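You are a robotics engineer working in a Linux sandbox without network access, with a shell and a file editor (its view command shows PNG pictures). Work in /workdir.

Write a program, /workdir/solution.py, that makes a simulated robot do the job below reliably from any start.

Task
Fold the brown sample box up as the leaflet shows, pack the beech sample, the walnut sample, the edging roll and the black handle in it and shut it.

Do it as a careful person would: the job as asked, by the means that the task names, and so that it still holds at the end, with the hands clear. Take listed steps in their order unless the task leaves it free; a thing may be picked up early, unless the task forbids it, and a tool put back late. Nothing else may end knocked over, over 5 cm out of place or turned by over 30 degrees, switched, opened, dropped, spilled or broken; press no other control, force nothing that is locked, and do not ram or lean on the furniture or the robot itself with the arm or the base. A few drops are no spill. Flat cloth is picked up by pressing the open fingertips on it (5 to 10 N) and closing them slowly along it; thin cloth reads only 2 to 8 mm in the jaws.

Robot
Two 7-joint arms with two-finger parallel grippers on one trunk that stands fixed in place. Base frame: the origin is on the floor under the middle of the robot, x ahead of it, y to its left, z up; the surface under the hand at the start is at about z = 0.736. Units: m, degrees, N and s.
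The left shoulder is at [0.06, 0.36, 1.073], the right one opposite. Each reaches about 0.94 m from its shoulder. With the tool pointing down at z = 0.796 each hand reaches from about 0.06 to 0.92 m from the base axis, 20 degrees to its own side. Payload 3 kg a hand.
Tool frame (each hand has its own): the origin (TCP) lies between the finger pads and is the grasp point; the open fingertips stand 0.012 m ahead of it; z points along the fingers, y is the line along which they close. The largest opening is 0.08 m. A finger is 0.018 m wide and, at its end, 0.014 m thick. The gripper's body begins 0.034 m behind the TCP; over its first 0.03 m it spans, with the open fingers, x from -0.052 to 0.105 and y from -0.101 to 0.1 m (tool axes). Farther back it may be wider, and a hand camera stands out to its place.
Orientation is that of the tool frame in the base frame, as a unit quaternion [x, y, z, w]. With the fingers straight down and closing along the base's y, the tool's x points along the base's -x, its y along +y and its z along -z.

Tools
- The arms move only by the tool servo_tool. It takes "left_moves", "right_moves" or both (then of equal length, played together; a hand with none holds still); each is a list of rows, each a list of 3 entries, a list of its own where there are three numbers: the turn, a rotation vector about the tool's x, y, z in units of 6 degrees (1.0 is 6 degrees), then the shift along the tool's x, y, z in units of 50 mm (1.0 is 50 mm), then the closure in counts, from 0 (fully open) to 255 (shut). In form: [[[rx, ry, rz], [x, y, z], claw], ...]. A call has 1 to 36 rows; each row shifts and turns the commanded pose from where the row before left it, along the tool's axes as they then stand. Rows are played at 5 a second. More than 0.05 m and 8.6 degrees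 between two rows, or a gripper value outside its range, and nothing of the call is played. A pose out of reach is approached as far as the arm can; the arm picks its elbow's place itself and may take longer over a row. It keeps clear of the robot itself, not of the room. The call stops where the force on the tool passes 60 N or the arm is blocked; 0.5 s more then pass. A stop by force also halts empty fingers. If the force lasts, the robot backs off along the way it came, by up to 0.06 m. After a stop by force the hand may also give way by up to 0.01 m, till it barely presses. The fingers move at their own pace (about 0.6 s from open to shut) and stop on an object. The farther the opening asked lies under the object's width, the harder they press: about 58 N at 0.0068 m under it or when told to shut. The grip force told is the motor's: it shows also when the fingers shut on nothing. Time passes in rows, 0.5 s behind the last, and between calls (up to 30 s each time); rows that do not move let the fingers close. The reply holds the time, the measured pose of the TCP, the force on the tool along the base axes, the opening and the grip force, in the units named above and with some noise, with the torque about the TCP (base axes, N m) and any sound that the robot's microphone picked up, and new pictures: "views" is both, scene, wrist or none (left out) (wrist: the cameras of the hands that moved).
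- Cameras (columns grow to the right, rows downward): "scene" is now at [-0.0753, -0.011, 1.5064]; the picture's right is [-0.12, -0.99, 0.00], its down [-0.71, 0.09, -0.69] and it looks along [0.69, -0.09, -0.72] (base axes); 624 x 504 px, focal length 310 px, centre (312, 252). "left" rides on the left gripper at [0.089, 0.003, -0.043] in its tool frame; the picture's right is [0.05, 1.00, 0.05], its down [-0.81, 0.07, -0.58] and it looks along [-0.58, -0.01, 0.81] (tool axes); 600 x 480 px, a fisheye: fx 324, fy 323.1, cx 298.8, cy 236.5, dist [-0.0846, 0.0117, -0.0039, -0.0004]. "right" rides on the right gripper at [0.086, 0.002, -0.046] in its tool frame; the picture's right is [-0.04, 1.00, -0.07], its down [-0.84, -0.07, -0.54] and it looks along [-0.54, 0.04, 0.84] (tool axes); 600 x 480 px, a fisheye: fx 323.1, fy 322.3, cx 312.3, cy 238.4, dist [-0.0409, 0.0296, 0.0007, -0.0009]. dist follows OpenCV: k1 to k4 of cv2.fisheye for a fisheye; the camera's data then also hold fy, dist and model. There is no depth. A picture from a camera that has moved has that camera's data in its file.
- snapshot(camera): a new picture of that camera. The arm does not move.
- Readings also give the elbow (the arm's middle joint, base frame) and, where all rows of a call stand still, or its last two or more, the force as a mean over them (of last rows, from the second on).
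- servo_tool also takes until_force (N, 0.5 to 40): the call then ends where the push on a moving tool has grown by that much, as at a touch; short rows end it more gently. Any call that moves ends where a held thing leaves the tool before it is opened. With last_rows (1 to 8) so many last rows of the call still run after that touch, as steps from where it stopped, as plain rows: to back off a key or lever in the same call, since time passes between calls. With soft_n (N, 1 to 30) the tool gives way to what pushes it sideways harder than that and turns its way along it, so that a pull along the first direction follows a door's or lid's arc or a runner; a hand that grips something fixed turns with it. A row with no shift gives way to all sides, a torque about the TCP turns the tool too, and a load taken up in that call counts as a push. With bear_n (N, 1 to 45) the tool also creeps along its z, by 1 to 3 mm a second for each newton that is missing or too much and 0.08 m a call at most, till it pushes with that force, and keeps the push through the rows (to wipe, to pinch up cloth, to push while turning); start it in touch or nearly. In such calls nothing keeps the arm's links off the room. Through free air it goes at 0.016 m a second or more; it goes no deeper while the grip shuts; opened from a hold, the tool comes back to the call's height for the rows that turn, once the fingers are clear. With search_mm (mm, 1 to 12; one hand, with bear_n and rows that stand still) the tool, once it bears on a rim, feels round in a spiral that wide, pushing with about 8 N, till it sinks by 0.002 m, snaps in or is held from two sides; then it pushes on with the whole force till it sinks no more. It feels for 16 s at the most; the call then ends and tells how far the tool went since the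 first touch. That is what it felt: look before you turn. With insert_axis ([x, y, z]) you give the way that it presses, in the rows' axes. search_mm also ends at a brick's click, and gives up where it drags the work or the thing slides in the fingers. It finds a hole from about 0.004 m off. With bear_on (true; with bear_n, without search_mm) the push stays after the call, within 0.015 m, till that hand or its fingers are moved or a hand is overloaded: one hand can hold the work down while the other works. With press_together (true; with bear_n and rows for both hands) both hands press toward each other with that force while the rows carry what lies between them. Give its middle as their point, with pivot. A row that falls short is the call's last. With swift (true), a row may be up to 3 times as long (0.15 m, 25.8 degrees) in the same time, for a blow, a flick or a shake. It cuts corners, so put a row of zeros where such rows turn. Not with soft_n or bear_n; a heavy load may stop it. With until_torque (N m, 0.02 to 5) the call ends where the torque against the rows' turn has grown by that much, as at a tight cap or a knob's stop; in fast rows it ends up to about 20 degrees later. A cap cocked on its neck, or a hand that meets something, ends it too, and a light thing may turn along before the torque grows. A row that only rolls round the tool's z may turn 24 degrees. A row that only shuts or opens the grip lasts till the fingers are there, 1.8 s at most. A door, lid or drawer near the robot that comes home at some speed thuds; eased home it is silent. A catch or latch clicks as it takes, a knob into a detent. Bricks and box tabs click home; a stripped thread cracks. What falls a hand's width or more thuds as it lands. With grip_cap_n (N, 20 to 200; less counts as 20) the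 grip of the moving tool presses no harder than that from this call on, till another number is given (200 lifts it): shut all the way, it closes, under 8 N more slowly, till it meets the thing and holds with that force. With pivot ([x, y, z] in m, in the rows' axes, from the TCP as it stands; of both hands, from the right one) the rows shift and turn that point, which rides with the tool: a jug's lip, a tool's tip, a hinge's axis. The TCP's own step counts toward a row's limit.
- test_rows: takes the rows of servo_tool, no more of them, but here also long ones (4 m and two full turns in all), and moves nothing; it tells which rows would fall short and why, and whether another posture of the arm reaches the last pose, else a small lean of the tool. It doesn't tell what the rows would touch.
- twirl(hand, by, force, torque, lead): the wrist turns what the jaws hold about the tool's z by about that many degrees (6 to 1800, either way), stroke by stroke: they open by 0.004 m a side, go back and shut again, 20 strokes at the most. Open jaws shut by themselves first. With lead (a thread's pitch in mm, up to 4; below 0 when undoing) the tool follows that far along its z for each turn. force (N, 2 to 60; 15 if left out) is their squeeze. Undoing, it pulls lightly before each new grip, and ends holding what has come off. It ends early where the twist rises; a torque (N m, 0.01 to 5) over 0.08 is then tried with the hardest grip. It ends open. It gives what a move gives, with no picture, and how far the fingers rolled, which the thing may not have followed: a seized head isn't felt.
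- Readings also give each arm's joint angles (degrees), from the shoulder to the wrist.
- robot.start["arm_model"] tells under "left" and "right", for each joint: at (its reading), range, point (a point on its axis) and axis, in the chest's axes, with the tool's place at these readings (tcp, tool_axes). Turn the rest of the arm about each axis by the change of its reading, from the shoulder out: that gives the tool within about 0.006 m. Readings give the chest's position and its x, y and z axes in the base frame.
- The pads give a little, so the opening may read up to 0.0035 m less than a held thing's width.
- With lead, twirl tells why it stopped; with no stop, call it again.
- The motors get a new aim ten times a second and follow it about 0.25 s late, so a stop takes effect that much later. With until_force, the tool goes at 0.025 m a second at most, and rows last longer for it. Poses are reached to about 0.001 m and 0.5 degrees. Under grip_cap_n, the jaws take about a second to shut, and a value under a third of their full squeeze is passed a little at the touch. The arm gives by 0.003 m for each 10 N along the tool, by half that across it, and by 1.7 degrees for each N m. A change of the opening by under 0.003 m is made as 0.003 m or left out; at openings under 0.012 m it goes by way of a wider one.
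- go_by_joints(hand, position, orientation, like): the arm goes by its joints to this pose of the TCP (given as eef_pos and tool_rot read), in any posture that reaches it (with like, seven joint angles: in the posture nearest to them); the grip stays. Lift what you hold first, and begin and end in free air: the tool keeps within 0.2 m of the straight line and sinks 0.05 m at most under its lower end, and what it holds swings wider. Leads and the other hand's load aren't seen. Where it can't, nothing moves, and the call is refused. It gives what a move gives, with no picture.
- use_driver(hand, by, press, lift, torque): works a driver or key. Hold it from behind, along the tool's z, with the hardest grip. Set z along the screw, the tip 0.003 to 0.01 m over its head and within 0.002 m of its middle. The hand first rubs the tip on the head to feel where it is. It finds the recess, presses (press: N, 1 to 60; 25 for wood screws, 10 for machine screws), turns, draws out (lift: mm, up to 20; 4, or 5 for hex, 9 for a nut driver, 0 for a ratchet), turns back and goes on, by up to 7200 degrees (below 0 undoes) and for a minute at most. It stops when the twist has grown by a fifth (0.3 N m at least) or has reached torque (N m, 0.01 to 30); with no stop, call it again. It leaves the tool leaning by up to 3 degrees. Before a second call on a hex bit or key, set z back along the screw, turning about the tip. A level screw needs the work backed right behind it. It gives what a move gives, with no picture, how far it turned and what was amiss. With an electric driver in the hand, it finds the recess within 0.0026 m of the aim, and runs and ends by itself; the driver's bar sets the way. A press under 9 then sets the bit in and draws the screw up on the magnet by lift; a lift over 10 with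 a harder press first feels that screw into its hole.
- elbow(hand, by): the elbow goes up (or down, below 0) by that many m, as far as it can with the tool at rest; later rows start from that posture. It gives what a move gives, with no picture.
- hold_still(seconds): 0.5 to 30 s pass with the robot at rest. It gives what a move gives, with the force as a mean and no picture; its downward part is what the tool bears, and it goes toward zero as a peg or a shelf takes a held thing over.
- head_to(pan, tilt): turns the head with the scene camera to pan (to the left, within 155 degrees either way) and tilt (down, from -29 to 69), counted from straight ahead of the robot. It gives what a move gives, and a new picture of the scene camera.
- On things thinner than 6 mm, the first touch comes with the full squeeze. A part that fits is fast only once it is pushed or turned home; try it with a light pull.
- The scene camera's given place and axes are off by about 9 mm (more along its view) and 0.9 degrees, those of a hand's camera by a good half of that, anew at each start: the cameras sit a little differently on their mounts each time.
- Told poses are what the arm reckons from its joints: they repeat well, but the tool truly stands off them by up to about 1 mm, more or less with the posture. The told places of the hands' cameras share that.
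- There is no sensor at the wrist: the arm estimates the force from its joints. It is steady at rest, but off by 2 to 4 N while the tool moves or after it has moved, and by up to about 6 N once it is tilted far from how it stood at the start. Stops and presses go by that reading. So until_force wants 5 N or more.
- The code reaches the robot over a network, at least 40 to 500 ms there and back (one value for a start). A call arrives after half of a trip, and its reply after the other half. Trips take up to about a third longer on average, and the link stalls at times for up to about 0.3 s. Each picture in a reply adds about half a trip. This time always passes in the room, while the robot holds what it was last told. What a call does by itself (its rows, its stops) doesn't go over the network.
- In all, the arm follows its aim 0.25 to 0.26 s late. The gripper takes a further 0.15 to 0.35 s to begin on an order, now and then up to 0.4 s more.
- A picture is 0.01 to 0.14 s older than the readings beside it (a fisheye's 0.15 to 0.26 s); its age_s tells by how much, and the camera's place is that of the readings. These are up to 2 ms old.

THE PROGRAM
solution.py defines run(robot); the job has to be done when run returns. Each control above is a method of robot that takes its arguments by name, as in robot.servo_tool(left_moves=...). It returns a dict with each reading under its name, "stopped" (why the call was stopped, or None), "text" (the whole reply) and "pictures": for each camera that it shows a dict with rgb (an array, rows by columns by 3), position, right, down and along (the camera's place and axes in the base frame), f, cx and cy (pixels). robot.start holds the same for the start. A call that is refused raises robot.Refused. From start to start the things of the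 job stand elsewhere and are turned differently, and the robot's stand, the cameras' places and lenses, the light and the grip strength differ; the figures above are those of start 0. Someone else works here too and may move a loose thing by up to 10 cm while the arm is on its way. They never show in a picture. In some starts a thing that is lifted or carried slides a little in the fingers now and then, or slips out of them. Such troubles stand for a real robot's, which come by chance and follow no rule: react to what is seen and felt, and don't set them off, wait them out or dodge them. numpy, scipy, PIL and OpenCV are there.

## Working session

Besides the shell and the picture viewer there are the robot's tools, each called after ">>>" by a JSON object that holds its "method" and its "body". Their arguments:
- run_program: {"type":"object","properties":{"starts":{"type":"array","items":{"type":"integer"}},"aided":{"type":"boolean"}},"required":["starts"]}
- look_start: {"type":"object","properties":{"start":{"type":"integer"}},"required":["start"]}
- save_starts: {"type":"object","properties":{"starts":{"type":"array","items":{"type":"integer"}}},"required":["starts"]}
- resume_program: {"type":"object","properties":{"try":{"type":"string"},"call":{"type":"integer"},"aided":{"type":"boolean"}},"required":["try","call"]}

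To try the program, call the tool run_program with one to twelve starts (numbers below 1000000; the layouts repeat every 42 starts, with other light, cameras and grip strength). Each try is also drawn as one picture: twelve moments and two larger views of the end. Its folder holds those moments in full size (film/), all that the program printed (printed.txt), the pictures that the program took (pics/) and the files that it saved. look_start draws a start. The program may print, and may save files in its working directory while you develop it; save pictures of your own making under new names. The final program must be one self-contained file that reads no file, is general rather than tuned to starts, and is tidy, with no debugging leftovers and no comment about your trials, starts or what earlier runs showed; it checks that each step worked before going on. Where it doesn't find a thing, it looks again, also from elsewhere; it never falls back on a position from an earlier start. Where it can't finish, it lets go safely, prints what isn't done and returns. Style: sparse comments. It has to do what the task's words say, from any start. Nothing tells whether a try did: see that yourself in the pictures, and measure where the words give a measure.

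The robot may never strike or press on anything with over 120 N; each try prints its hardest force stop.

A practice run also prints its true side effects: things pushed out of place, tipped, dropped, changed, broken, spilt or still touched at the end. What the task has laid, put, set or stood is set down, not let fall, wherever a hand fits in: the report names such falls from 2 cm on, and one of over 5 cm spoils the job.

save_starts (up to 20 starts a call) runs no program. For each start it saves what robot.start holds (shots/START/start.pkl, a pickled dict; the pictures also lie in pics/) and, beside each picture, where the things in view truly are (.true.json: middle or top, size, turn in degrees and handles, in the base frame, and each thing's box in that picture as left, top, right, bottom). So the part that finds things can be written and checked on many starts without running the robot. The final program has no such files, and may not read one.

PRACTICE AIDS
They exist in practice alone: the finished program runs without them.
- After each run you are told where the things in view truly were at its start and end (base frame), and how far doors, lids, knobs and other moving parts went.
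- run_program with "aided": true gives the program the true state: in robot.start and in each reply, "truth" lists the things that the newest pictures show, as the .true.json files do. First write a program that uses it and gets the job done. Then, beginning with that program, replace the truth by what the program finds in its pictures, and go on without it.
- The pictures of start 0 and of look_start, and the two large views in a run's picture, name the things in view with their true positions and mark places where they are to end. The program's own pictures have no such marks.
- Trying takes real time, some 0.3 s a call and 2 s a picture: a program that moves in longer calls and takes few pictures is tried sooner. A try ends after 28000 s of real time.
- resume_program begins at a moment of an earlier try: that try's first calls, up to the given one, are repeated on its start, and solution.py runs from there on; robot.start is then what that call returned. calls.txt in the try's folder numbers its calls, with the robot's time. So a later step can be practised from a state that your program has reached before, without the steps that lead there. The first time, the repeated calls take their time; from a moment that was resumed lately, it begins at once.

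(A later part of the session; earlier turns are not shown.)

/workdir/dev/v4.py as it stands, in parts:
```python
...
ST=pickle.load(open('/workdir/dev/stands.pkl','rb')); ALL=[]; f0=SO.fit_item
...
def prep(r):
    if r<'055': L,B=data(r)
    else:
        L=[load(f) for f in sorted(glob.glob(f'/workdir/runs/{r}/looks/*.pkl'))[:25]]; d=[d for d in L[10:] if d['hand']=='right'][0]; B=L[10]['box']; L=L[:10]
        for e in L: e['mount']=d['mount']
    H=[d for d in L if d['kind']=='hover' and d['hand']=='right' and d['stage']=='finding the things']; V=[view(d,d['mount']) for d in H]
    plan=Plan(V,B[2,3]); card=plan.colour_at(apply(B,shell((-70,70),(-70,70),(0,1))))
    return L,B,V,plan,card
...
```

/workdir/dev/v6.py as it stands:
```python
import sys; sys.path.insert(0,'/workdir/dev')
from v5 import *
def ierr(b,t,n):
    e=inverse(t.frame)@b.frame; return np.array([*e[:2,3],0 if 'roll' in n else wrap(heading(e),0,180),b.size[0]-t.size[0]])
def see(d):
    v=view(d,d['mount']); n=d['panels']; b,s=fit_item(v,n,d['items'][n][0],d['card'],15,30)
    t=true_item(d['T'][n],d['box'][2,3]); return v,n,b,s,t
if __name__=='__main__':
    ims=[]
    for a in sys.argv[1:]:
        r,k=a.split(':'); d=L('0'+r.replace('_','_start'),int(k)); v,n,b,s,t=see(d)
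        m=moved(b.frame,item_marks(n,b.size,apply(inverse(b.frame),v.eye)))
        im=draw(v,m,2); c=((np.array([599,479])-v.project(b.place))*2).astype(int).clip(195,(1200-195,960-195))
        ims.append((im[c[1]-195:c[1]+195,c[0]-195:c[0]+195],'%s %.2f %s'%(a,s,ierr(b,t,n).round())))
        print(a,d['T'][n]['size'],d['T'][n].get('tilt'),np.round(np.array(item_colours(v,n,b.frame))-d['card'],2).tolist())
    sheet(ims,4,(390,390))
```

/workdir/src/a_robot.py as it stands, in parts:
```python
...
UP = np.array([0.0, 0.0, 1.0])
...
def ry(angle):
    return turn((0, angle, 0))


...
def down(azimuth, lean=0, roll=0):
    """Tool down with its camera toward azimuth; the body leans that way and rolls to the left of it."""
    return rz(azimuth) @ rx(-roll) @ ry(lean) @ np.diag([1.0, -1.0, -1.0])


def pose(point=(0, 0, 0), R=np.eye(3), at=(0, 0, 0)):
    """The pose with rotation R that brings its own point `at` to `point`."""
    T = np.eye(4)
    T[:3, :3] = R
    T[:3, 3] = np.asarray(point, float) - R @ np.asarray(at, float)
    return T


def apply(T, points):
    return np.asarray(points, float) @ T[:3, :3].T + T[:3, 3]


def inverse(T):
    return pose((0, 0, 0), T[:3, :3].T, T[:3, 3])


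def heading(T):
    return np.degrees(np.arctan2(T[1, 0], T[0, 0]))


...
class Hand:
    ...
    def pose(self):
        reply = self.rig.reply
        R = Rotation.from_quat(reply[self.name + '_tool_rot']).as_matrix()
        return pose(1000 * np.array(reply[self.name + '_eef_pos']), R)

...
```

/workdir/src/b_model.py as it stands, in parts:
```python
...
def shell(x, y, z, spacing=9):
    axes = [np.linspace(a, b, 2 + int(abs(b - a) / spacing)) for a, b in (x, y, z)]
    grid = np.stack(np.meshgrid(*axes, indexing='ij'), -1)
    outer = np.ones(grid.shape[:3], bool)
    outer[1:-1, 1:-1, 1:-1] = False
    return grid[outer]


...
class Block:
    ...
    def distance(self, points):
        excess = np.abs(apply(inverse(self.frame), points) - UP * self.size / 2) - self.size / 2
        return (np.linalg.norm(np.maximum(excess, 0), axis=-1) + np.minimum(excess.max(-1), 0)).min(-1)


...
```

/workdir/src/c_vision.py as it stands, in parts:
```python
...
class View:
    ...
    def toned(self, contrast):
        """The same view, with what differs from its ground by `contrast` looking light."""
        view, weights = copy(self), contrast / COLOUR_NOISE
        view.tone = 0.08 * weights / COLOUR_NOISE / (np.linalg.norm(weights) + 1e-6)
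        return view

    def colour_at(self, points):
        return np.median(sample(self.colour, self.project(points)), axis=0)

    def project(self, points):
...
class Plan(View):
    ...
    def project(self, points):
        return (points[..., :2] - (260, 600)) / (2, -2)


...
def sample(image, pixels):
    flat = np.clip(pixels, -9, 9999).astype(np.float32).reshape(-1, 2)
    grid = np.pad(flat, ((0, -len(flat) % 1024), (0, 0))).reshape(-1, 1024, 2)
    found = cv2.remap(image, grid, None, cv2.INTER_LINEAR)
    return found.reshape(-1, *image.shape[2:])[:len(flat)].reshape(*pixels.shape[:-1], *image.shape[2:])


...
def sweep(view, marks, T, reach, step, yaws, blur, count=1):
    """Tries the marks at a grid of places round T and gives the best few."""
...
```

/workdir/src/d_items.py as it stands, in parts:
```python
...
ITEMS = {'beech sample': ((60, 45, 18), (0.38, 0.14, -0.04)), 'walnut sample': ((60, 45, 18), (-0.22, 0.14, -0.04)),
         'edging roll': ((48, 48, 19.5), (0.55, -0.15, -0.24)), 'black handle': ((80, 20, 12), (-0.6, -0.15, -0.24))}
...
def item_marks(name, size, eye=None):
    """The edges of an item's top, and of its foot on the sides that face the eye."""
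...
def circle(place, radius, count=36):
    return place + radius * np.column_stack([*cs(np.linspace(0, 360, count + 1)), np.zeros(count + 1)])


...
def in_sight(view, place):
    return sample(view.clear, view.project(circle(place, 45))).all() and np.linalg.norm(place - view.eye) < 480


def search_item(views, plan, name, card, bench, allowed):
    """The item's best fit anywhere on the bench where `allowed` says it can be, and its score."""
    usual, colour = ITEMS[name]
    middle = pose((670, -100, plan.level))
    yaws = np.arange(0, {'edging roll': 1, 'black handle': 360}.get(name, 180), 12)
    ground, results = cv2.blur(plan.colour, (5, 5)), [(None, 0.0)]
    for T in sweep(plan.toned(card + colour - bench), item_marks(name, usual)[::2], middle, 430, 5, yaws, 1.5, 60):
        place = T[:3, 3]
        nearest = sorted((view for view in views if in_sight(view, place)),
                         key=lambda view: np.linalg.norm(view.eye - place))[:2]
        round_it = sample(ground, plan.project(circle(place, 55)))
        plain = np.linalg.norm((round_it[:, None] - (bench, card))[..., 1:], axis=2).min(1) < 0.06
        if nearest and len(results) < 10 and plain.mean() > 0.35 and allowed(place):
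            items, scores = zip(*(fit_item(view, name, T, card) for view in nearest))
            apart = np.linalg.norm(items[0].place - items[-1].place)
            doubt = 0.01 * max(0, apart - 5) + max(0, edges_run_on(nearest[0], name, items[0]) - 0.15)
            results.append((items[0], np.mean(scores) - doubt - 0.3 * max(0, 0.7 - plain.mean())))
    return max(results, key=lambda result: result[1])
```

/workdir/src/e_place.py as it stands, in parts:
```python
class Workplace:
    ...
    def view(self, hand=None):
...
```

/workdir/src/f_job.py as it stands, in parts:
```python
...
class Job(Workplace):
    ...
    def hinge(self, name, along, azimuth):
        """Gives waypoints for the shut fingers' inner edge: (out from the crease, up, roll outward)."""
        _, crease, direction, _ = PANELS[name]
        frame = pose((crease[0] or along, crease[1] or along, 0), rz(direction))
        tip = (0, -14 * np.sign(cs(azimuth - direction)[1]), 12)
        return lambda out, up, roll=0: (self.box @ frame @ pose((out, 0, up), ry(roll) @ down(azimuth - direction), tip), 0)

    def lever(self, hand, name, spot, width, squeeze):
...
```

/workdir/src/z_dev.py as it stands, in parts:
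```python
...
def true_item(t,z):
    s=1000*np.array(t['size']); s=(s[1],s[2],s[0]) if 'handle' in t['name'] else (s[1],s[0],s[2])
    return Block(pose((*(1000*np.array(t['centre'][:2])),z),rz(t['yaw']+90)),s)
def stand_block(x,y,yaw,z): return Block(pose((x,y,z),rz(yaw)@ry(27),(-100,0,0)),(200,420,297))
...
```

```bash
cd /workdir; sed -n 330,650p src/f_job.py
```

```text
        left.move(self.at((0, 340, 120), rx(-45) @ down(180)), self.at((0, 380, 130), down(180)))
        self.let_go(right, 130)
        self.folds['back'] = 42
        right.move(self.at((0, 10, 130), down(270), 80))
        self.look(right, 'back')
        self.require(self.folds['back'] > 28, 'the back wall does not stay up')

    # Packing

    def obstacles(self, name):
        blocks = [self.stand] + [item for other, item in self.items.items() if other != name]
        if self.folds['front'] > 45:
            walls = [(SIDE_X, 0, 4, 166), (-SIDE_X, 0, 4, 166), (0, -EAR_Y, 176, 10), (0, EAR_Y, 176, 4)]
            blocks += [Block(self.box @ pose((x, y, 0)), (length, width, 50)) for x, y, length, width in walls]
            blocks.append(Block(self.box @ pose((0, END_Y, 0), rx(self.folds['back']), (0, -165, 0)), (170, 170, 45)))
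        return blocks

    def grasps(self, name, leans):
        """Yields (cost, pose in the item's frame, opening, width) for the ways to take an item."""
        length, width, height = self.items[name].size
        sides = [(0, width), (180, width)] + [(90, length), (270, length)] * bool(any(leans) and length < 70)
        skews = (0, 20, -20, 40, -40)[:1 if not any(leans) else 5 if name == 'black handle' else 3]
        ways = [(side + skew, (span + 18 * abs(cs(skew)[1])) / cs(skew)[0], abs(skew) / 2 + (span - width) / 2)
                for (side, span), skew in product(sides, skews)]
        if name == 'edging roll':
            ways = [(azimuth, width, 0) for azimuth in range(0, 360, 20)]
        for (azimuth, span, cost), lean, spare in product(ways, leans, (30, 14)):
            for short in (0, 10) if lean < -20 and name != 'edging roll' else (0,):
                grasp = pose((0, 0, 0.36 * height), down(azimuth, lean), (9 * np.sign(lean), 0, 12))
                grasp[:2, 3] -= apply(grasp, (0, 0, 6))[:2] + short * np.array(cs(90 * round(azimuth / 90)))
                yield cost + abs(lean) / 2 + (spare < 20) * 4 + short, grasp, min(80, span + spare)

    def best_grasp(self, hand, name, leans=(0,)):
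        item, options = self.items[name], []
        for cost, grasp, jaw in self.grasps(name, leans):
            T = item.frame @ grasp
            room = clearance(apply(T, gripper_points(jaw)), self.obstacles(name))
            twist = abs(wrap(heading(T) - hand.mid_azimuth))
            if room > 1 and twist < 140:
                options.append((cost + 2 * max(0, 12 - room) + twist / 40, grasp, jaw))
        for _, grasp, jaw in sorted(options, key=lambda option: option[0]):
            if hand.reaches(item.frame @ grasp, self.above(item.frame @ grasp)):
                return grasp, jaw
        return None

    @staticmethod
    def above(T):
        return pose(30 * UP) @ T @ pose((0, 0, -70))

    def work_zone(self):
        """Distance map (5 mm cells from x = 0, y = -700) to all that the box and the fingers will sweep."""
        outline = np.array([(*corner, 0) for panel in PANELS.values() for corner in panel[3]])
        stops = [self.box] + [self.on_bench(*place) for place in
                              (self.first_place(), SIDES_PLACE, FRONT_PLACE, WINGS_PLACE, LID_PLACE)]
        along = self.first_fold()[0]
        shapes = [apply(stops[0], [(-175, along - 12, 0), (-175, along + 12, 0), (0, along, 0)]),
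                  apply(stops[4], [(-163, 193, 0), (-163, 217, 0), (0, 205, 0)])]
        for leg, (first, last) in enumerate(zip(stops, stops[1:])):
            shape = outline if leg < 3 else np.maximum(outline, (-200, -85, 0))
            shapes += [apply(blend(first, last, share), shape) for share in np.linspace(0, 1, 16)]
        free = np.ones((280, 240), np.uint8)
        for shape in shapes:
            cv2.fillConvexPoly(free, cv2.convexHull(np.round((shape[:, :2] + (0, 700)) / 5).astype(np.int32)), 0)
        distance = 5 * cv2.distanceTransform(free, cv2.DIST_L2, 5)
        return lambda points: map_coordinates(distance, [(points[:, 1] + 700) / 5, points[:, 0] / 5], order=1).min()

    def parking(self, hand, name, grasp, zone):
        item, options = self.items[name], []
        rightmost = min([-185] + [other.place[1] for other in self.items.values()])
        fingers = apply(grasp, gripper_points(min(80, item.size[0] + 12)))
        twist = heading(grasp)
        for x in range(440, 790, 20):
            for y in np.arange(-80, rightmost - 1, -15):
                for azimuth in 180 - hand.side * np.arange(0, 226 if hand is self.left else 181, 45):
                    spot = Block(self.on_bench(x, y, azimuth - twist), item.size)
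                    points = spot.points()
                    if zone(points) < 22:
                        continue
                    room = min(clearance(points, self.obstacles(name)) - 8,
                               clearance(apply(spot.frame, fingers), self.obstacles(name)))
                    if room > 4:
                        way = np.linalg.norm(spot.place - item.place)
                        turned = abs(azimuth - wrap(heading(item.frame @ grasp), hand.mid_azimuth))
                        options.append((way + turned / 3 + 6 * max(0, 30 - room), spot))
        for _, spot in sorted(options, key=lambda option: option[0]):
            upright = pose(spot.place + (25, 0, 0), down(250), TIP)
            if hand.reaches(spot.frame @ grasp) and self.right.reaches(upright):
                return spot
        return None

    def pick(self, hand, name, leans=(0,)):
        """Takes an item, looking at it from above and once more from close by. Gives the grasp."""
        for _ in range(6):
            plan = self.best_grasp(hand, name, leans)
            self.require(plan, f'the {name} cannot be reached')
            before = self.items[name]
            self.rest(self.hands[-hand.side])
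            self.rise(hand, 110)
            hand.travel(self.above(before.frame @ plan[0]), 80)
            self.find_item(hand, name)
            plan = self.best_grasp(hand, name, leans)
            if not plan or np.linalg.norm(self.above(self.items[name].frame @ plan[0])[:3, 3] - hand.aim[:3, 3]) > 60:
                continue
            item, (grasp, jaw) = self.items[name], plan
            T = item.frame @ grasp
            hand.move(*hand.route(self.above(T)), (T @ pose((0, 0, -26)), None), step=20)
            if self.sees_item(hand, name) and np.linalg.norm(self.items[name].place - item.place) < 9:
                self.items[name] = item
                hand.grip(jaw)
                if hand.lower(T):
                    hand.grip(0, grip_cap_n=30, may_stop=True)
                    if hand.gap > 4:
                        hand.picked_at = T
                        return grasp
                    hand.grip(jaw)
            hand.move((self.above(T), None))
        raise Failed(f'the {name} could not be taken')

    def put(self, hand, T, lift):
        """Carries what the hand holds at that height over the bench and sets it down at T."""
        hand.move((pose(UP * (hand.picked_at[2, 3] + lift - hand.aim[2, 3])) @ hand.aim, None), step=15)
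        hand.move(*hand.route(pose(UP * (hand.aim[2, 3] - T[2, 3])) @ T), step=25)
        self.require(hand.gap > 4, 'the item slipped from the fingers')
        hand.move((pose(22 * UP) @ T, None), step=12)
        self.release(hand, T)
        self.rise(hand, 100)

    def release(self, hand, T):
        """Sets the item down, then shuts the jaws just above it: one that clings to a pad is felt and wiped off."""
        for wipe in (0, 3, 4, 4, 4, 4):
            hand.lower(pose(-0.5 * UP) @ T)
            hand.grip(min(80, hand.gap + 9), may_stop=True)
            clear = pose(18 * UP) @ hand.aim
            if wipe:
                hand.lower(pose(-wipe * UP) @ hand.aim)
            hand.move((clear, None), (clear, None), step=9)
            hand.grip(0, may_stop=True)
            if hand.gap < 4:
                hand.picked_at = None
                return
        raise Failed('the item clings to the fingers')

    def clear_bench(self, names=ITEMS):
        """Sets aside what lies in the way of the folding or too far off for an upright grasp."""
        zone, leans = self.work_zone(), (0, 12, 18, -15, -25, -35, -42)

        def can_move(hand, name):
            plan = self.best_grasp(hand, name, leans)
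            return plan and self.parking(hand, name, plan[0], zone)

        for _ in range(8):
            todo = [name for name in names if not self.best_grasp(self.right, name)
                    or self.folds['front'] < 45 and zone(self.items[name].points()) < 12]
            hand, name = next((job for job in product((self.right, self.left), todo) if can_move(*job)), (None, None))
            if name is None:
                break
            grasp = self.pick(hand, name, leans)
            spot = self.parking(hand, name, grasp, zone)
            self.require(spot, f'there is no room for the {name}')
            self.put(hand, spot.frame @ grasp, 68 if self.folds['front'] > 45 else 32)
            self.items[name] = spot
            hand.grip(80)
            self.find_item(hand, name)
        self.require(not todo, 'there is no room to fold the box')
        self.rest(self.right)

    def room_in_box(self, name):
        """How far an item keeps from the back wall and from where the wings and the flap will be."""
        item = self.items[name]
        points = circle(item.place, item.size[0] / 2) if name == 'edging roll' else item.points()
        return np.min((80, 73) - np.abs(apply(inverse(self.box), points)[:, :2] - (0, 5)))

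    def pack(self, name):
        hand = self.right
        self.place_box(LID_PLACE)
        if not self.best_grasp(hand, name):
            if self.room_in_box(name) > -10:
                return
            self.clear_bench([name])
        grasp = self.pick(hand, name)
        x, y, azimuth = SLOTS[name]
        spot = self.box @ pose((x, y, CARD), rz(azimuth - heading(grasp)))
        self.put(hand, spot @ grasp, 68)
        self.items[name] = Block(spot, self.items[name].size)
        hand.travel(*self.at((0, 10, 130), down(270), 80))
        self.look(hand)
        self.find_item(hand, name)
        self.require(self.room_in_box(name) > -2, f'the {name} does not lie clear inside the box')

    # Shutting

    def shut(self):
        left, right = self.left, self.right

        def cradle(angle):
            """The open left jaws astride the lid's crease: one finger on the back wall, one on the lid."""
            c, s = cs(180 - angle)
            roll = 180 - angle + np.degrees(np.arcsin((12.3 * c - 1.5 * s) / 80))
            return self.at((0, END_Y + 1.5, 40), rx(-roll) @ down(180), 80, (0, 40, 12))

        def tuck(angle, flap, radius=31, off=1.5):
            c, s = cs(flap)
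            point = lid_point(90, angle - 90, FLAP_Y - LID_Y) + (0, radius * c + off * s, radius * s - off * c)
            return self.at(point, down(270, 25), 0, (-9, 0, 12))

        if self.folds['lid'] < 10:
            self.place_box(LID_PLACE)
        right.travel(*self.at((0, -130, 130), down(270, 40), 60))
        self.hold(right, (0, -79), down(270, 40), force=12, level=WALL + CARD)
        left.settle()
        self.folds.update(AJAR)
        left.move(self.at((0, 340, 110), rx(-45) @ down(180), 0),
                  *[self.lid_swing(back, np.interp(back, (40, 80), (0, 80))) for back in range(25, 91, 5)])
        left.move(*[self.behind_lid(90, lid, 58, 84, 80) for lid in range(5, 31, 5)])
        left.move(*map(cradle, (125, 130, 135, 139)), step=6)
        self.rig.wait(3)
        self.shift(right, (0, 0, 8))
        right.move(self.at((0, -150, 90), down(270, 35), 0), self.at((0, -150, 165), down(270, 25)))
        left.move(*map(cradle, (144, 150, 157)), step=4)
        right.move(tuck(147, 200, off=12), tuck(157, 200, off=12), step=12)
        right.move(*[tuck(157, flap) for flap in (210, 220, 230, 240, 250, 258, 266)], step=4)
        for angle, flap, radius in ((160, 269, 31), (163, 271, 29), (166, 272, 22), (169, 272, 15)):
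            self.rig.move({left: [cradle(angle)], right: [tuck(angle, flap, radius)]}, step=3)
            self.require(left.give[2] < 5, 'the lid jams')
        self.shift(right, (0, -30, 15))
        left.move(cradle(175), cradle(180), step=3)
        self.rig.wait(DWELL)
        self.shift(left, (0, 10, 25))
        self.rest(left)
        right.travel(*self.at((0, -110, 130), down(270, 10), 80))
        self.rig.wait(5)
        self.require(self.is_shut(right), 'the lid does not stay shut')
        self.rest(right)

    def is_shut(self, hand):
        """Whether the lid lies level and hides all that is in the box."""
        self.folds.update(back=90, lid=90, flap=90)
        view = self.look(hand)
        self.measure_fold(view, 'lid', range(72, 96))
        face = view.project(apply(self.box, shell((-70, 70), (-55, -12), (WALL, WALL + CARD), 1.5)))
        if np.linalg.norm(sample(smooth(view.contours.field, 2), face), axis=1).mean() > 0.07:
            self.folds.update(AJAR)
        return self.folds['lid'] > 86

    # The whole job

    def stand_back(self):
        """Sets down what is held, lets go of the box and takes both hands away."""
        for hand in sorted((self.left, self.right), key=self.height, reverse=True):
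            with suppress(Failed):
                if hand.picked_at is not None and hand.gap > 4:
                    self.put(hand, hand.picked_at, max(25, hand.aim[2, 3] - hand.picked_at[2, 3]))
            hand.picked_at = None
            with suppress(Failed):
                if hand.gap > hand.jaw + 1.5:
                    hand.grip(min(80, hand.gap + 25), may_stop=True)
                hand.move((hand.aim @ pose((0, 0, -50)), None), step=15)
            with suppress(Failed):
                self.rest(hand)
            hand.settle()

    def find_box_again(self):
        if self.stand is None:
            return
        try:
            self.hover(self.right, self.box[:3, 3], 250, 230)
            self.look(self.right)
        except Failed:
            self.rest(self.right)
            self.find_box()
            self.hover(self.right, self.box[:3, 3], 250, 230)
            self.look(self.right)
        self.rest(self.right)

    def steps(self):
        yield 'finding the things', self.survey
        yield 'making room', self.clear_bench
        for s in (-1, 1):
            yield 'folding the sides', partial(self.fold_side, s)
        for s, e in ((-1, -1), (1, 1), (-1, 1), (1, -1)):
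            yield 'folding the ears', partial(self.fold_ear, s, e)
        yield 'folding the front wall', self.fold_front
        for s in (-1, 1):
            yield 'folding the lid wings', partial(self.fold_wing, s)
        yield 'folding the lid flap', self.fold_flap
        yield 'folding the back wall', self.fold_back
        for name in SLOTS:
            yield f'packing the {name}', partial(self.pack, name)
        yield 'shutting the box', self.shut

    def attempt(self, step):
        """Tries a step up to four times. Gives what went wrong last, or None once it has worked."""
        problem = None
        for _ in range(4):
            try:
                if problem:
                    self.find_box_again()
                step()
                return None
            except Failed as failure:
                problem = str(failure)
                self.stand_back()
        return problem


def run(robot):
    job = Job(robot)
    steps = list(job.steps())
    for index, (name, step) in enumerate(steps):
        problem = job.attempt(step)
        if problem:
            remaining = dict.fromkeys(title for title, _ in steps[index:])
            print(f'Stopped while {name}: {problem}. Not done: {", ".join(remaining)}.')
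            return
    print('The box is folded, packed and shut.')
```

```bash
cd /workdir; cat src/c_vision.py; cat dev/v4.py
```

```text
COLOUR_NOISE = np.array([0.1, 0.035, 0.045])
OVEREXPOSED = np.log([200, 230])


class View:
    """One picture, as lightness, redness and yellowness, with its camera. `mount` corrects the camera's place."""

    tone = (1, 0, 0)

    def __init__(self, picture, mount=np.eye(4), hidden=()):
        self.lens = picture
        axes = np.column_stack([picture[key] for key in ('right', 'down', 'along')])
        self.told = pose(1000 * np.array(picture['position']), Rotation.from_matrix(axes).as_matrix())
        self.mount = mount
        rgb = picture['rgb'].astype(np.float32)
        self.colour = np.log(rgb + 12) @ np.float32([(0.45, 0.5, 0.05), (1, -1, 0), (0, 1, -1)]).T
        self.clear = cv2.erode((cv2.blur(rgb.max(2), (3, 3)) > 5).astype(np.uint8), np.ones((9, 9)), borderValue=0)
        for points in hidden:
            ahead = points[apply(inverse(self.frame), points)[:, 2] > 5]
            if len(ahead) > 2:
                cv2.fillConvexPoly(self.clear, cv2.convexHull(self.project(ahead).astype(np.int32)), 0)

    @property
    def frame(self):
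        return self.told @ self.mount

    @property
    def eye(self):
        return self.frame[:3, 3]

    @cached_property
    def contours(self):
        return Contours(self)

    def toned(self, contrast):
        """The same view, with what differs from its ground by `contrast` looking light."""
        view, weights = copy(self), contrast / COLOUR_NOISE
        view.tone = 0.08 * weights / COLOUR_NOISE / (np.linalg.norm(weights) + 1e-6)
        return view

    def colour_at(self, points):
        return np.median(sample(self.colour, self.project(points)), axis=0)

    def project(self, points):
        lens, local = self.lens, apply(inverse(self.frame), points)
        if lens.get('model') == 'fisheye':
            radius = np.hypot(local[..., 0], local[..., 1]) + 1e-9
            angle = np.minimum(np.arctan2(radius, local[..., 2]), 1.4)
            scale = angle * np.polyval([*lens['dist'][::-1], 1], angle * angle) / radius
        else:
            scale = 1 / np.maximum(local[..., 2], 1)
        return local[..., :2] * scale[..., None] * (lens['f'], lens.get('fy', lens['f'])) + (lens['cx'], lens['cy'])

    def edges(self, points, tangents):
        """Pixels of edge points, and unit vectors toward the face that lies on the tangents' left."""
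        pixels = self.project(points)
        along = self.project(points + tangents) - pixels
        return pixels, along[..., ::-1] * (1, -1) / (np.linalg.norm(along, axis=-1, keepdims=True) + 1e-9)

    @lru_cache(maxsize=6)
    def edge_map(self, blur):
        grey = self.colour @ np.float32(self.tone)
        dy, dx = np.gradient(smooth(grey, 0.9))
        xx, xy, yy = (smooth(moment, 1.8) for moment in (dx * dx, dx * dy, dy * dy))
        dots = np.sqrt(np.maximum(xx + yy - np.hypot(xx - yy, 2 * xy), 0) / 2)
        dots = (smooth(dots, blur) - smooth(dots, 6 + 2 * blur)) * np.hypot(blur, 3)
        dy, dx = np.gradient(smooth(grey, blur) * np.hypot(blur, 1))
        return np.dstack([dx, dy, dots, self.clear]).astype(np.float32)

    def response(self, pixels, inward, fluted, blur):
        """How well the picture shows a light face's edge there, or the dotted cut of corrugated card."""
        found = sample(self.edge_map(blur), pixels)
        step = found[..., 0] * inward[..., 0] + found[..., 1] * inward[..., 1]
        across = np.abs(found[..., 0] * inward[..., 1] - found[..., 1] * inward[..., 0])
        return np.maximum(np.where(fluted, found[..., 2], step - across / 2), 0) * found[..., 3] / 0.07


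class Contours(View):
    """A view that responds to any sharp edge, whatever lies on its two sides."""

    def __init__(self, view):
        vars(self).update(vars(view))
        dy, dx = np.gradient(smooth(self.colour, 1.2), axis=(0, 1))
        grain = np.median(np.hypot(dx, dy)[self.clear > 0][::9], axis=0) + 0.02 * COLOUR_NOISE
        doubled = (((dx + 1j * dy) / grain) ** 2).sum(2)
        strength = np.sqrt(np.abs(doubled))
        ridge = np.maximum(strength - smooth(strength, 2.5), 0) ** 2
        doubled *= self.clear * ridge / (ridge + 1.5) / (strength ** 2 + 1e-6)
        self.field = np.dstack([doubled.real, doubled.imag]).astype(np.float32)

    @lru_cache(maxsize=6)
    def edge_map(self, blur):
        return smooth(self.field, blur) * np.float32(np.hypot(blur, 2))

    def response(self, pixels, inward, fluted, blur):
        found, doubled = sample(self.edge_map(blur), pixels), (inward[..., 0] + 1j * inward[..., 1]) ** 2
        return np.maximum(found[..., 0] * doubled.real + found[..., 1] * doubled.imag - 0.1, 0)


class Plan(View):
    """Views merged into one picture of the bench from straight above."""

    def __init__(self, views, level):
        self.level = level
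        grid = np.stack(np.meshgrid(np.arange(260, 1080, 2), np.arange(600, -640, -2), [level + 16]), -1)[:, :, 0]
        total, weights = 0, 1e-6
        for view in views:
            pixels = view.project(grid)
            weight = sample(view.clear, pixels) * (300 / np.linalg.norm(grid - view.eye, axis=2)) ** 4
            total, weights = total + sample(view.colour, pixels) * weight[..., None], weights + weight
        self.colour = (total / weights[..., None]).astype(np.float32)
        self.clear = cv2.erode((weights > 0.03).astype(np.uint8), np.ones((9, 9)))

    def project(self, points):
        return (points[..., :2] - (260, 600)) / (2, -2)


def smooth(image, sigma):
    return cv2.GaussianBlur(image, (0, 0), sigma)


def sample(image, pixels):
    flat = np.clip(pixels, -9, 9999).astype(np.float32).reshape(-1, 2)
    grid = np.pad(flat, ((0, -len(flat) % 1024), (0, 0))).reshape(-1, 1024, 2)
    found = cv2.remap(image, grid, None, cv2.INTER_LINEAR)
    return found.reshape(-1, *image.shape[2:])[:len(flat)].reshape(*pixels.shape[:-1], *image.shape[2:])


def trace(line, height, spacing, fluted=False):
    """Edge marks along a polyline: rows of point, tangent and whether the edge is fluted."""
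    marks = []
    for a, b in zip(np.array(line[:-1], float), np.array(line[1:], float)):
        length = np.linalg.norm(b - a)
        count = int(length / spacing + 0.3)
        marks += [(*(a + (b - a) * (k + 0.5) / count), height, *(b - a) / length, 0, fluted) for k in range(count)]
    return np.array(marks, float).reshape(-1, 7)


def moved(T, marks):
    return np.c_[apply(T, marks[:, :3]), marks[:, 3:6] @ T[:3, :3].T, marks[:, 6]]


def ring(x0, x1, y0, y1):
    return [(x0, y0), (x1, y0), (x1, y1), (x0, y1), (x0, y0)]


def cut_edges(name):
    """A panel's free edges, anticlockwise."""
    outline = PANELS[name][3]
    if name in ('front', 'back'):
        return [outline[:2], outline[2:]]
    if name == 'inner':
        return [outline[::-1]]
    if name == 'flap':
        return [outline]
    if name == 'base':
        return [ring(29.5, 66, -76.1, -71.7)[::-1], ring(-66, -29.5, -76.1, -71.7)[::-1]]
    if name[0] == 'side':
        return [outline[1:3][::name[1]]]
    if name[0] == 'ear':
        return [outline[1:][::-name[1] * name[2]]]
    return [outline[::name[1]]] if name[0] == 'wing' else []


def box_marks(folds, eye, names=PANELS, spacing=6):
    """The edges that the box shows to a camera at `eye`, in the box's frame."""
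    frames, marks = panel_frames(folds), [np.zeros((0, 7))]
    for name in names:
        T = frames[name]
        inside_seen = apply(inverse(T), eye)[2] > CARD
        if T[2, 2] > (0.7 if isinstance(name, tuple) else 0.3) and inside_seen:
            marks += [moved(T, trace(line, CARD, spacing)) for line in cut_edges(name)]
        elif isinstance(name, tuple):
            cut = moved(T, trace(cut_edges(name)[0], CARD / 2, spacing, True))
            outward, sight = np.cross(cut[:, 3:6], T[:3, 2]), eye - cut[:, :3]
            facing = np.sum(outward * sight, 1) > 0.5 * np.linalg.norm(sight, axis=1)
            marks.append(cut[facing & (np.abs(cut[:, 3:6] @ T[:3, 1]) > 0.8)])
        elif name == 'top' and T[2, 2] < -0.7:
            marks.append(moved(T, trace(ring(-84, 84, -138.6, -129.3)[::-1], 0, spacing)))
        elif name == 'front' and apply(inverse(T), eye)[2] < -60:
            marks.append(moved(T, trace([(-88.3, -128), (-88.3, -80.5), (88.3, -80.5), (88.3, -128)], 0, spacing)))
        elif name == 'lid' and T[2, 2] < -0.95:
            marks.append(moved(T, trace(ring(-83.4, 83.4, LID_Y - 1.5, FLAP_Y + 1.5)[::-1], 0, spacing)))
    marks = np.concatenate(marks)
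    for name, (_, _, _, outline) in PANELS.items():
        ends, start = apply(inverse(frames[name]), marks[:, :3]), apply(inverse(frames[name]), eye)
        behind = (ends[:, 2] - CARD / 2) * np.sign(start[2]) < -1.2
        hits = start + (ends - start) * (CARD / 2 - start[2]) / (ends[:, 2:] - start[2] + 1e-9)
        within = (hits[:, :2] > np.min(outline, 0) - 3) & (hits[:, :2] < np.max(outline, 0) + 3)
        marks = marks[~(behind & within.all(1))]
    return marks


def agreement(view, marks, blur=1.5):
    """Per mark in sight, from 0 to 1: how well the picture shows it."""
    if not len(marks):
        return np.zeros(0)
    pixels, inward = view.edges(marks[:, :3], marks[:, 3:6])
    return np.tanh(view.response(pixels, inward, marks[:, 6] > 0, blur))[sample(view.clear, pixels) > 0]


def shifted(T, x, y, yaw):
    return pose(T[:3, 3] + (x, y, 0), rz(yaw) @ T[:3, :3])


def sweep(view, marks, T, reach, step, yaws, blur, count=1):
    """Tries the marks at a grid of places round T and gives the best few."""
    offsets = np.arange(-reach, reach + step / 2, step)
    grid = np.stack(np.meshgrid(offsets, offsets, [0], indexing='ij'), -1)
    scores = []
    for yaw, strip in product(yaws, np.array_split(grid, 1 + len(grid) // 30)):
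        placed = moved(shifted(T, 0, 0, yaw), marks)
        pixels, inward = view.edges(strip + placed[:, :3], placed[:, 3:6])
        scores.append(np.tanh(view.response(pixels, inward, placed[:, 6] > 0, blur)).mean(-1))
    scores = np.concatenate(scores).reshape(-1, len(grid), len(grid))
    peaks = np.argwhere(scores == maximum_filter(scores, 3))
    peaks = sorted(peaks, key=lambda peak: -scores[tuple(peak)])[:count]
    return [shifted(T, offsets[i], offsets[j], yaws[k]) for k, i, j in peaks]


def snap_to_edges(view, marks, reach):
    """Looks for each mark's edge within `reach` pixels; gives the function that measures the misfit."""
    pixels, inward = view.edges(marks[:, :3], marks[:, 3:6])
    offsets = np.arange(-reach, reach + 0.1, 0.25)
    probes = pixels[:, None] + offsets[:, None] * inward[:, None]
    along = (inward[:, ::-1] * (1, -1))[:, None]
    profiles = np.mean([view.response(probes + k * along, inward[:, None], marks[:, 6:] > 0, 1.0)
                        for k in (-3, 0, 3)], axis=0)
    best = profiles.argmax(1)
    weights = np.tanh(profiles.max(1)) ** 2 * (best > 0) * (best < len(offsets) - 1) * sample(view.clear, pixels)
    targets = probes[np.arange(len(best)), best]
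    return lambda points: weights * np.sum((view.project(points) - targets) * inward, axis=1)


def fit(views, marks, T, reaches=(6, 3)):
    for reach in reaches:
        misfits = [snap_to_edges(view, moved(T, marks), reach) for view in views]

        def residuals(change):
            points = apply(shifted(T, *change), marks[:, :3])
            return np.concatenate([misfit(points) for misfit in misfits] + [0.1 * change])

        T = shifted(T, *least_squares(residuals, np.zeros(3), loss='cauchy', f_scale=reach / 3).x)
    return T


def locate(view, marks, T, reach, step, yaws, blur, trust=0.0):
    """The best fit of the marks near T, and its score. With `trust`, a fit counts less the further it lies."""
    if len(marks) < 10:
        return T, 0.0
    results = []
    for guess in [T] + sweep(view, marks[::1 + len(marks) // 100], T, reach, step, yaws, blur, 4):
        swing = (yaws[1] - yaws[0]) * np.linspace(-0.7, 0.7, 5)
        guess = fit([view], marks, sweep(view, marks, guess, step, step / 3, swing, max(1.5, blur / 2))[0], (4, 2))
        results.append((guess, agreement(view, moved(guess, marks)), np.linalg.norm(guess[:3, 3] - T[:3, 3])))
    T, seen, _ = max(results, key=lambda result: result[1].sum() * (1 - trust * result[2]))
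    return T, seen.sum() / max(len(seen), 25)


def calibrate(views, blank):
    """Fits each hand camera's mount and the flat blank's place. `views` holds a list of views per hand."""
    useful = [view for view in sum(views.values(), []) if len(agreement(view, moved(blank, FLAT_MARKS))) > 70]
    roughs = [locate(view, FLAT_MARKS, blank, 25, 5, (-2, 0, 2), 4.0)[0] for view in useful]
    misfits = [snap_to_edges(view, moved(rough, FLAT_MARKS), 10) for view, rough in zip(useful, roughs)]

    def residuals(x):
        for own, mount in zip(views.values(), x[3:].reshape(-1, 6)):
            for view in own:
                view.mount = pose(mount[:3], turn(mount[3:] / 8))
        points = apply(shifted(blank, *x[:3]), FLAT_MARKS[:, :3])
        return np.concatenate([misfit(points) for misfit in misfits] + [0.1 * x[3:]])

    x = np.zeros(3 + 6 * len(views))
    for reach in (6, 3, 2):
        x = least_squares(residuals, x, loss='soft_l1', f_scale=reach / 4).x
        residuals(x)
        placed = moved(shifted(blank, *x[:3]), FLAT_MARKS)
        misfits = [snap_to_edges(view, placed, reach) for view in useful]
    return shifted(blank, *x[:3]), np.percentile([agreement(view, placed).mean() for view in useful], 15)


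STAND_FACE = pose(R=ry(27) @ np.array([[0, 0, -1], [-1, 0, 0], [0, 1, 0]]))
STAND_MARKS = moved(STAND_FACE, trace(ring(-210, 210, 0, 297), 0, 12))
FLAT_MARKS = box_marks(dict.fromkeys(PANELS, 0.0), 1000 * UP)
import sys; sys.path.insert(0,'/workdir/dev')
from v3 import *
from v6 import ierr
import solution as SO
ST=pickle.load(open('/workdir/dev/stands.pkl','rb')); ALL=[]; f0=SO.fit_item
def spy(*a): r=f0(*a); ALL.append(r); return r
SO.fit_item=spy; e0=SO.edges_run_on
def spy3(*a):
    r=e0(*a); ALL[-2:]=[(b,s-max(0,r-.15)) for b,s in ALL[-2:]]; return r
SO.edges_run_on=spy3
def prep(r):
    if r<'055': L,B=data(r)
    else:
        L=[load(f) for f in sorted(glob.glob(f'/workdir/runs/{r}/looks/*.pkl'))[:25]]; d=[d for d in L[10:] if d['hand']=='right'][0]; B=L[10]['box']; L=L[:10]
        for e in L: e['mount']=d['mount']
    H=[d for d in L if d['kind']=='hover' and d['hand']=='right' and d['stage']=='finding the things']; V=[view(d,d['mount']) for d in H]
    plan=Plan(V,B[2,3]); card=plan.colour_at(apply(B,shell((-70,70),(-70,70),(0,1))))
    return L,B,V,plan,card
if __name__=='__main__':
  for r in sorted(map(os.path.basename,glob.glob('/workdir/runs/'+sys.argv[1]))):
    if r=='054_start18' or r=='053_start18': continue
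    t0=time.time(); L,B,V,plan,card=prep(r); T=[d for d in L if d['stage']=='finding the things'][-1]['T']
    st=stand_block(*ST[int(r[9:])%42],B[2,3]); out=r[9:]; sp=shell((450,800),(-300,150),(0,1)); bench=plan.colour_at(sp[np.any(np.abs(apply(inverse(B),sp)[:,:2]-(0,70))>(140,260),axis=1)])
    for n in ITEMS:
        ALL.clear(); t=true_item(T[n],B[2,3]); b,s=search_item(V,plan,n,card,bench,lambda p:st.distance([p+8*UP])>4)
        wrong=max([(sc,bb.place[:2].round()) for bb,sc in ALL if np.linalg.norm(bb.place-t.place)>25]+[(0,'')],key=lambda x:x[0])
        out+=' | %s %.2f/%.2f %.0f'%(n[:2],s,wrong[0],np.hypot(*ierr(b,t,n)[:2]) if b else -1)+(str(wrong[1]) if wrong[0]>s-.15 else '')
    print(out,'%.0fs'%(time.time()-t0))
```

```bash
cd /workdir; cat > dev/v14.py <<'E'
import sys; sys.path.insert(0,'/workdir/dev')
from v4 import *
r=sys.argv[1]; n=sys.argv[2]
L,B,V,plan,card=prep(r); T=[d for d in L if d['stage']=='finding the things'][-1]['T']
st=stand_block(*ST[int(r[9:])%42],B[2,3]); sp=shell((450,800),(-300,150),(0,1)); bench=plan.colour_at(sp[np.any(np.abs(apply(inverse(B),sp)[:,:2]-(0,70))>(140,260),axis=1)])
n=[k for k in ITEMS if n in k][0]
t=true_item(T[n],B[2,3]); print(t.place,heading(t.frame),t.size, 'card',card,'bench',bench)
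usual,colour=ITEMS[n]
middle = pose((670, -100, plan.level))
yaws = np.arange(0, {'edging roll': 1, 'black handle': 360}.get(n, 180), 12)
ground=cv2.blur(plan.colour,(5,5))
for k,Tc in enumerate(sweep(plan.toned(card + colour - bench), item_marks(n, usual)[::2], middle, 430, 5, yaws, 1.5, 60)):
    place=Tc[:3,3]
    nearest = sorted((view for view in V if in_sight(view, place)), key=lambda view: np.linalg.norm(view.eye - place))[:2]
    round_it = sample(ground, plan.project(circle(place, 55)))
    plain = np.linalg.norm((round_it[:, None] - (bench, card))[..., 1:], axis=2).min(1) < 0.06
    d=np.linalg.norm(place[:2]-t.place[:2])
    if k<14 or d<25:
        fs=[f0(v,n,Tc,card) for v in nearest]
        print(k,place[:2].round(),round(heading(Tc)),'d',round(d),'plain %.2f'%plain.mean(),'allowed',st.distance([place+8*UP])>4,[(b.place[:2].round(),round(heading(b.frame)),round(s,2)) for b,s in fs], [round(e0(nearest[0],n,fs[0][0]),2)] if fs else '')
im=np.exp(plan.colour@np.linalg.inv(np.float32([(0.45, 0.5, 0.05), (1, -1, 0), (0, 1, -1)]).T))-12
Image.fromarray(np.clip(im,0,255).astype(np.uint8)).resize((820,1240)).crop((0,300,820,1100)).save('/workdir/dev/a.png')
E
dev/build "RETRY=True"; python3 dev/v14.py 066_start118 handle
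```

```text
[ 665.  -276.   735.2] -76.0 [86. 21. 13.] card [4.6 0.2 0.2] bench [4.3 0.1 0. ]
0 [840. -65.] 96 d 274 plain 0.73 allowed True [(array([848., -58.]), 88, np.float64(0.33)), (array([848., -56.]), 88, np.float64(0.38))] [np.float64(0.34)]
1 [850. -55.] -84 d 288 plain 0.68 allowed True [(array([852., -47.]), 101, np.float64(0.44)), (array([848., -46.]), 88, np.float64(0.4))] [np.float64(0.11)]
2 [855. -85.] -84 d 269 plain 0.76 allowed True [(array([862., -76.]), -92, np.float64(0.36)), (array([860., -76.]), -92, np.float64(0.38))] [np.float64(0.36)]
3 [845.  10.] 84 d 338 plain 0.59 allowed True [(array([849.,   2.]), 86, np.float64(0.35)), (array([850.,   4.]), 86, np.float64(0.32))] [np.float64(0.32)]
4 [845.  80.] 84 d 399 plain 0.62 allowed True [(array([852.,  71.]), 89, np.float64(0.33)), (array([852.,  72.]), 89, np.float64(0.32))] [np.float64(0.38)]
5 [275. 290.] 120 d 687 plain 0.41 allowed True [] 
6 [840. -20.] 84 d 310 plain 0.68 allowed True [(array([848., -29.]), 89, np.float64(0.36)), (array([848., -29.]), 89, np.float64(0.4))] [np.float64(0.34)]
7 [845.  -5.] 84 d 325 plain 0.62 allowed True [(array([849., -13.]), 89, np.float64(0.39)), (array([849., -14.]), 89, np.float64(0.35))] [np.float64(0.36)]
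8 [845. 135.] 84 d 449 plain 0.59 allowed True [(array([854., 142.]), 89, np.float64(0.33))] [np.float64(0.33)]
9 [835.   0.] -72 d 324 plain 0.70 allowed True [(array([839.,   2.]), 103, np.float64(0.25)), (array([838.,   0.]), -77, np.float64(0.17))] [np.float64(0.29)]
10 [1000.   20.] -96 d 447 plain 0.19 allowed False [(array([993.,  30.]), 94, np.float64(0.13)), (array([997.,  19.]), 92, np.float64(0.24))] [np.float64(0.06)]
11 [845.  45.] 84 d 368 plain 0.62 allowed True [(array([850.,  36.]), 89, np.float64(0.34)), (array([852.,  37.]), 89, np.float64(0.35))] [np.float64(0.41)]
12 [ 350. -150.] 96 d 339 plain 0.95 allowed True [(array([ 363., -142.]), -74, np.float64(0.02))] [np.float64(0.09)]
13 [840. -20.] -72 d 310 plain 0.68 allowed True [(array([844., -31.]), 95, np.float64(0.26)), (array([844., -23.]), 95, np.float64(0.33))] [np.float64(0.11)]
25 [ 665. -275.] -72 d 1 plain 0.81 allowed True [(array([ 666., -276.]), -75, np.float64(0.47)), (array([ 664., -276.]), -77, np.float64(0.55))] [np.float64(0.01)]
26 [ 650. -285.] -84 d 17 plain 0.76 allowed True [(array([ 654., -276.]), 101, np.float64(0.34)), (array([ 651., -278.]), 98, np.float64(0.47))] [np.float64(0.0)]
32 [ 650. -270.] -96 d 16 plain 0.81 allowed True [(array([ 654., -275.]), 96, np.float64(0.27)), (array([ 651., -276.]), 96, np.float64(0.47))] [np.float64(0.03)]
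34 [ 665. -270.] 108 d 6 plain 0.81 allowed True [(array([ 666., -277.]), -75, np.float64(0.46)), (array([ 664., -276.]), -77, np.float64(0.55))] [np.float64(0.01)]Traceback (most recent call last):
  File "/workdir/dev/v14.py", line 22, in <module>
    Image.fromarray(np.clip(im,0,255).astype(np.uint8)).resize((820,1240)).crop((0,300,820,1100)).save('/workdir/dev/a.png')
    ^^^^^
NameError: name 'Image' is not defined
```

View /workdir/dev/a.png

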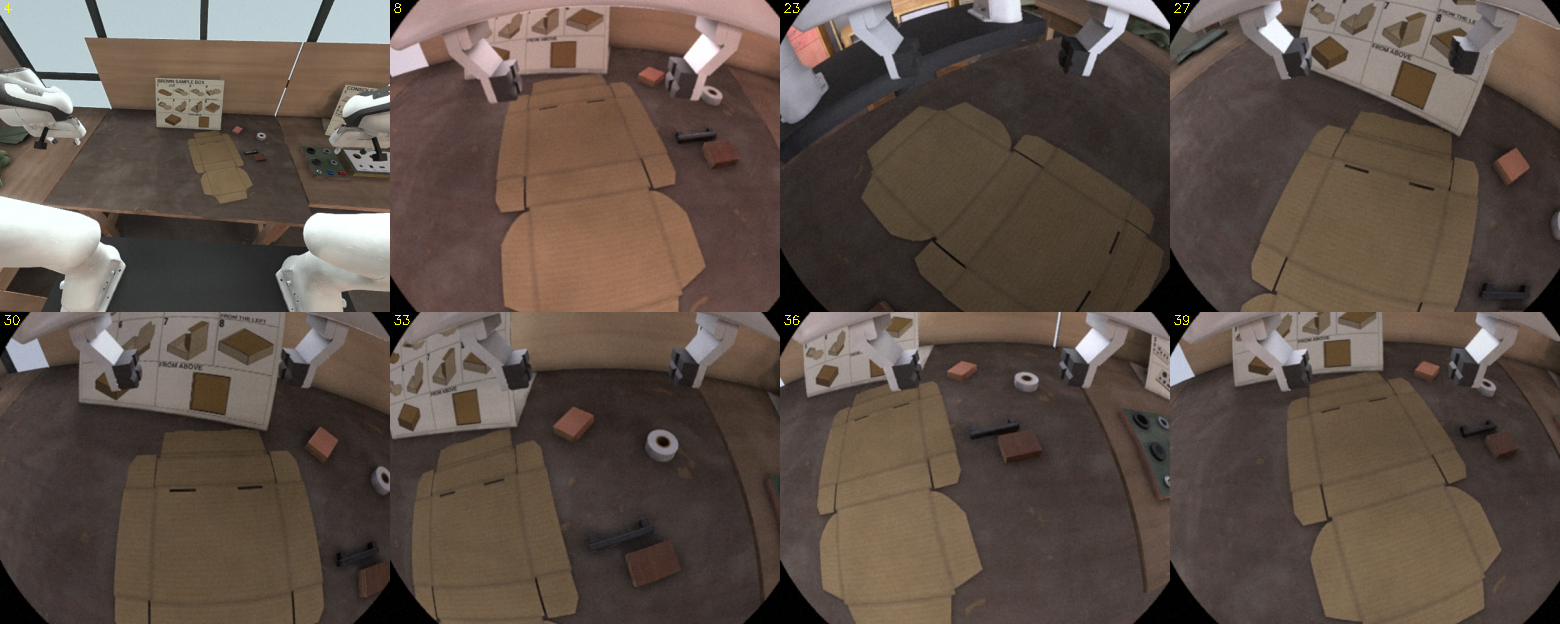

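```bash
cd /workdir; cat dev/ed.py; python3 - <<'E'
import sys; sys.path.insert(0,'dev')
p='src/d_items.py'; s=open(p).read()
s=s.replace("""        place = T[:3, 3]
        nearest = sorted(""","""        if len(results) >= 10 and max(score for _, score in results) > 0.5:
            break
        place = T[:3, 3]
        nearest = sorted(""")
s=s.replace("if nearest and len(results) < 10 and plain","if nearest and plain")
open(p,'w').write(s)
p='src/f_job.py'; s=open(p).read()
s=s.replace("""        return lambda out, up, roll=0: (self.box @ frame @ pose((out, 0, up), ry(roll) @ down(azimuth - direction), tip), 0)
""","""        R = down(azimuth - direction)
        return lambda out, up, roll=0: (self.box @ frame @ pose((out, 0, up), ry(roll) @ R, tip), 0)
""")
open(p,'w').write(s)
E
dev/build "RETRY=True"; time python3 dev/v4.py '066_start*'
```

```text
def sub(f,a,b,n=1):
    f='/workdir/src/'+f+'.py' if '/' not in f else f
    s=open(f).read(); assert s.count(a)>=1,(f,a); open(f,'w').write(s.replace(a,b) if n==0 else s.replace(a,b,n))
def between(f,a,b,new):
    f='/workdir/src/'+f+'.py' if '/' not in f else f
    s=open(f).read(); i=s.index(a); j=s.index(b,i+1) if b else len(s); open(f,'w').write(s[:i]+new+s[j:])
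100 | be 0.82/0.52 0 | wa 0.81/0.40 1 | ed 0.91/0.24 1 | bl 0.70/0.33 1 6s
103 | be 0.81/0.43 1 | wa 0.80/0.51 0 | ed 0.91/0.00 2 | bl 0.71/0.34 1 6s
106 | be 0.84/0.33 1 | wa 0.79/0.68 0[ 716. -165.] | ed 0.89/0.26 2 | bl 0.55/0.39 1 6s
115 | be 0.81/0.54 0 | wa 0.68/0.37 1 | ed 0.92/0.30 1 | bl 0.63/0.34 2 6s
116 | be 0.83/0.44 0 | wa 0.66/0.30 2 | ed 0.88/0.00 2 | bl 0.51/0.18 2 6s
118 | be 0.78/0.33 0 | wa 0.69/0.51 1 | ed 0.81/0.00 1 | bl 0.51/0.44 1[852. -47.] 7s
119 | be 0.71/0.44 0 | wa 0.73/0.35 0 | ed 0.87/0.15 1 | bl 0.57/0.00 1 6s
120 | be 0.79/0.44 1 | wa 0.80/0.40 1 | ed 0.91/0.11 0 | bl 0.67/0.22 2 6s
91 | be 0.82/0.42 2 | wa 0.80/0.45 2 | ed 0.90/0.27 1 | bl 0.72/0.10 2 6s
95 | be 0.83/0.47 0 | wa 0.77/0.59 1 | ed 0.91/0.00 1 | bl 0.72/0.19 1 6s
real	1m2.469s
user	1m3.619s
sys	0m1.272s
```

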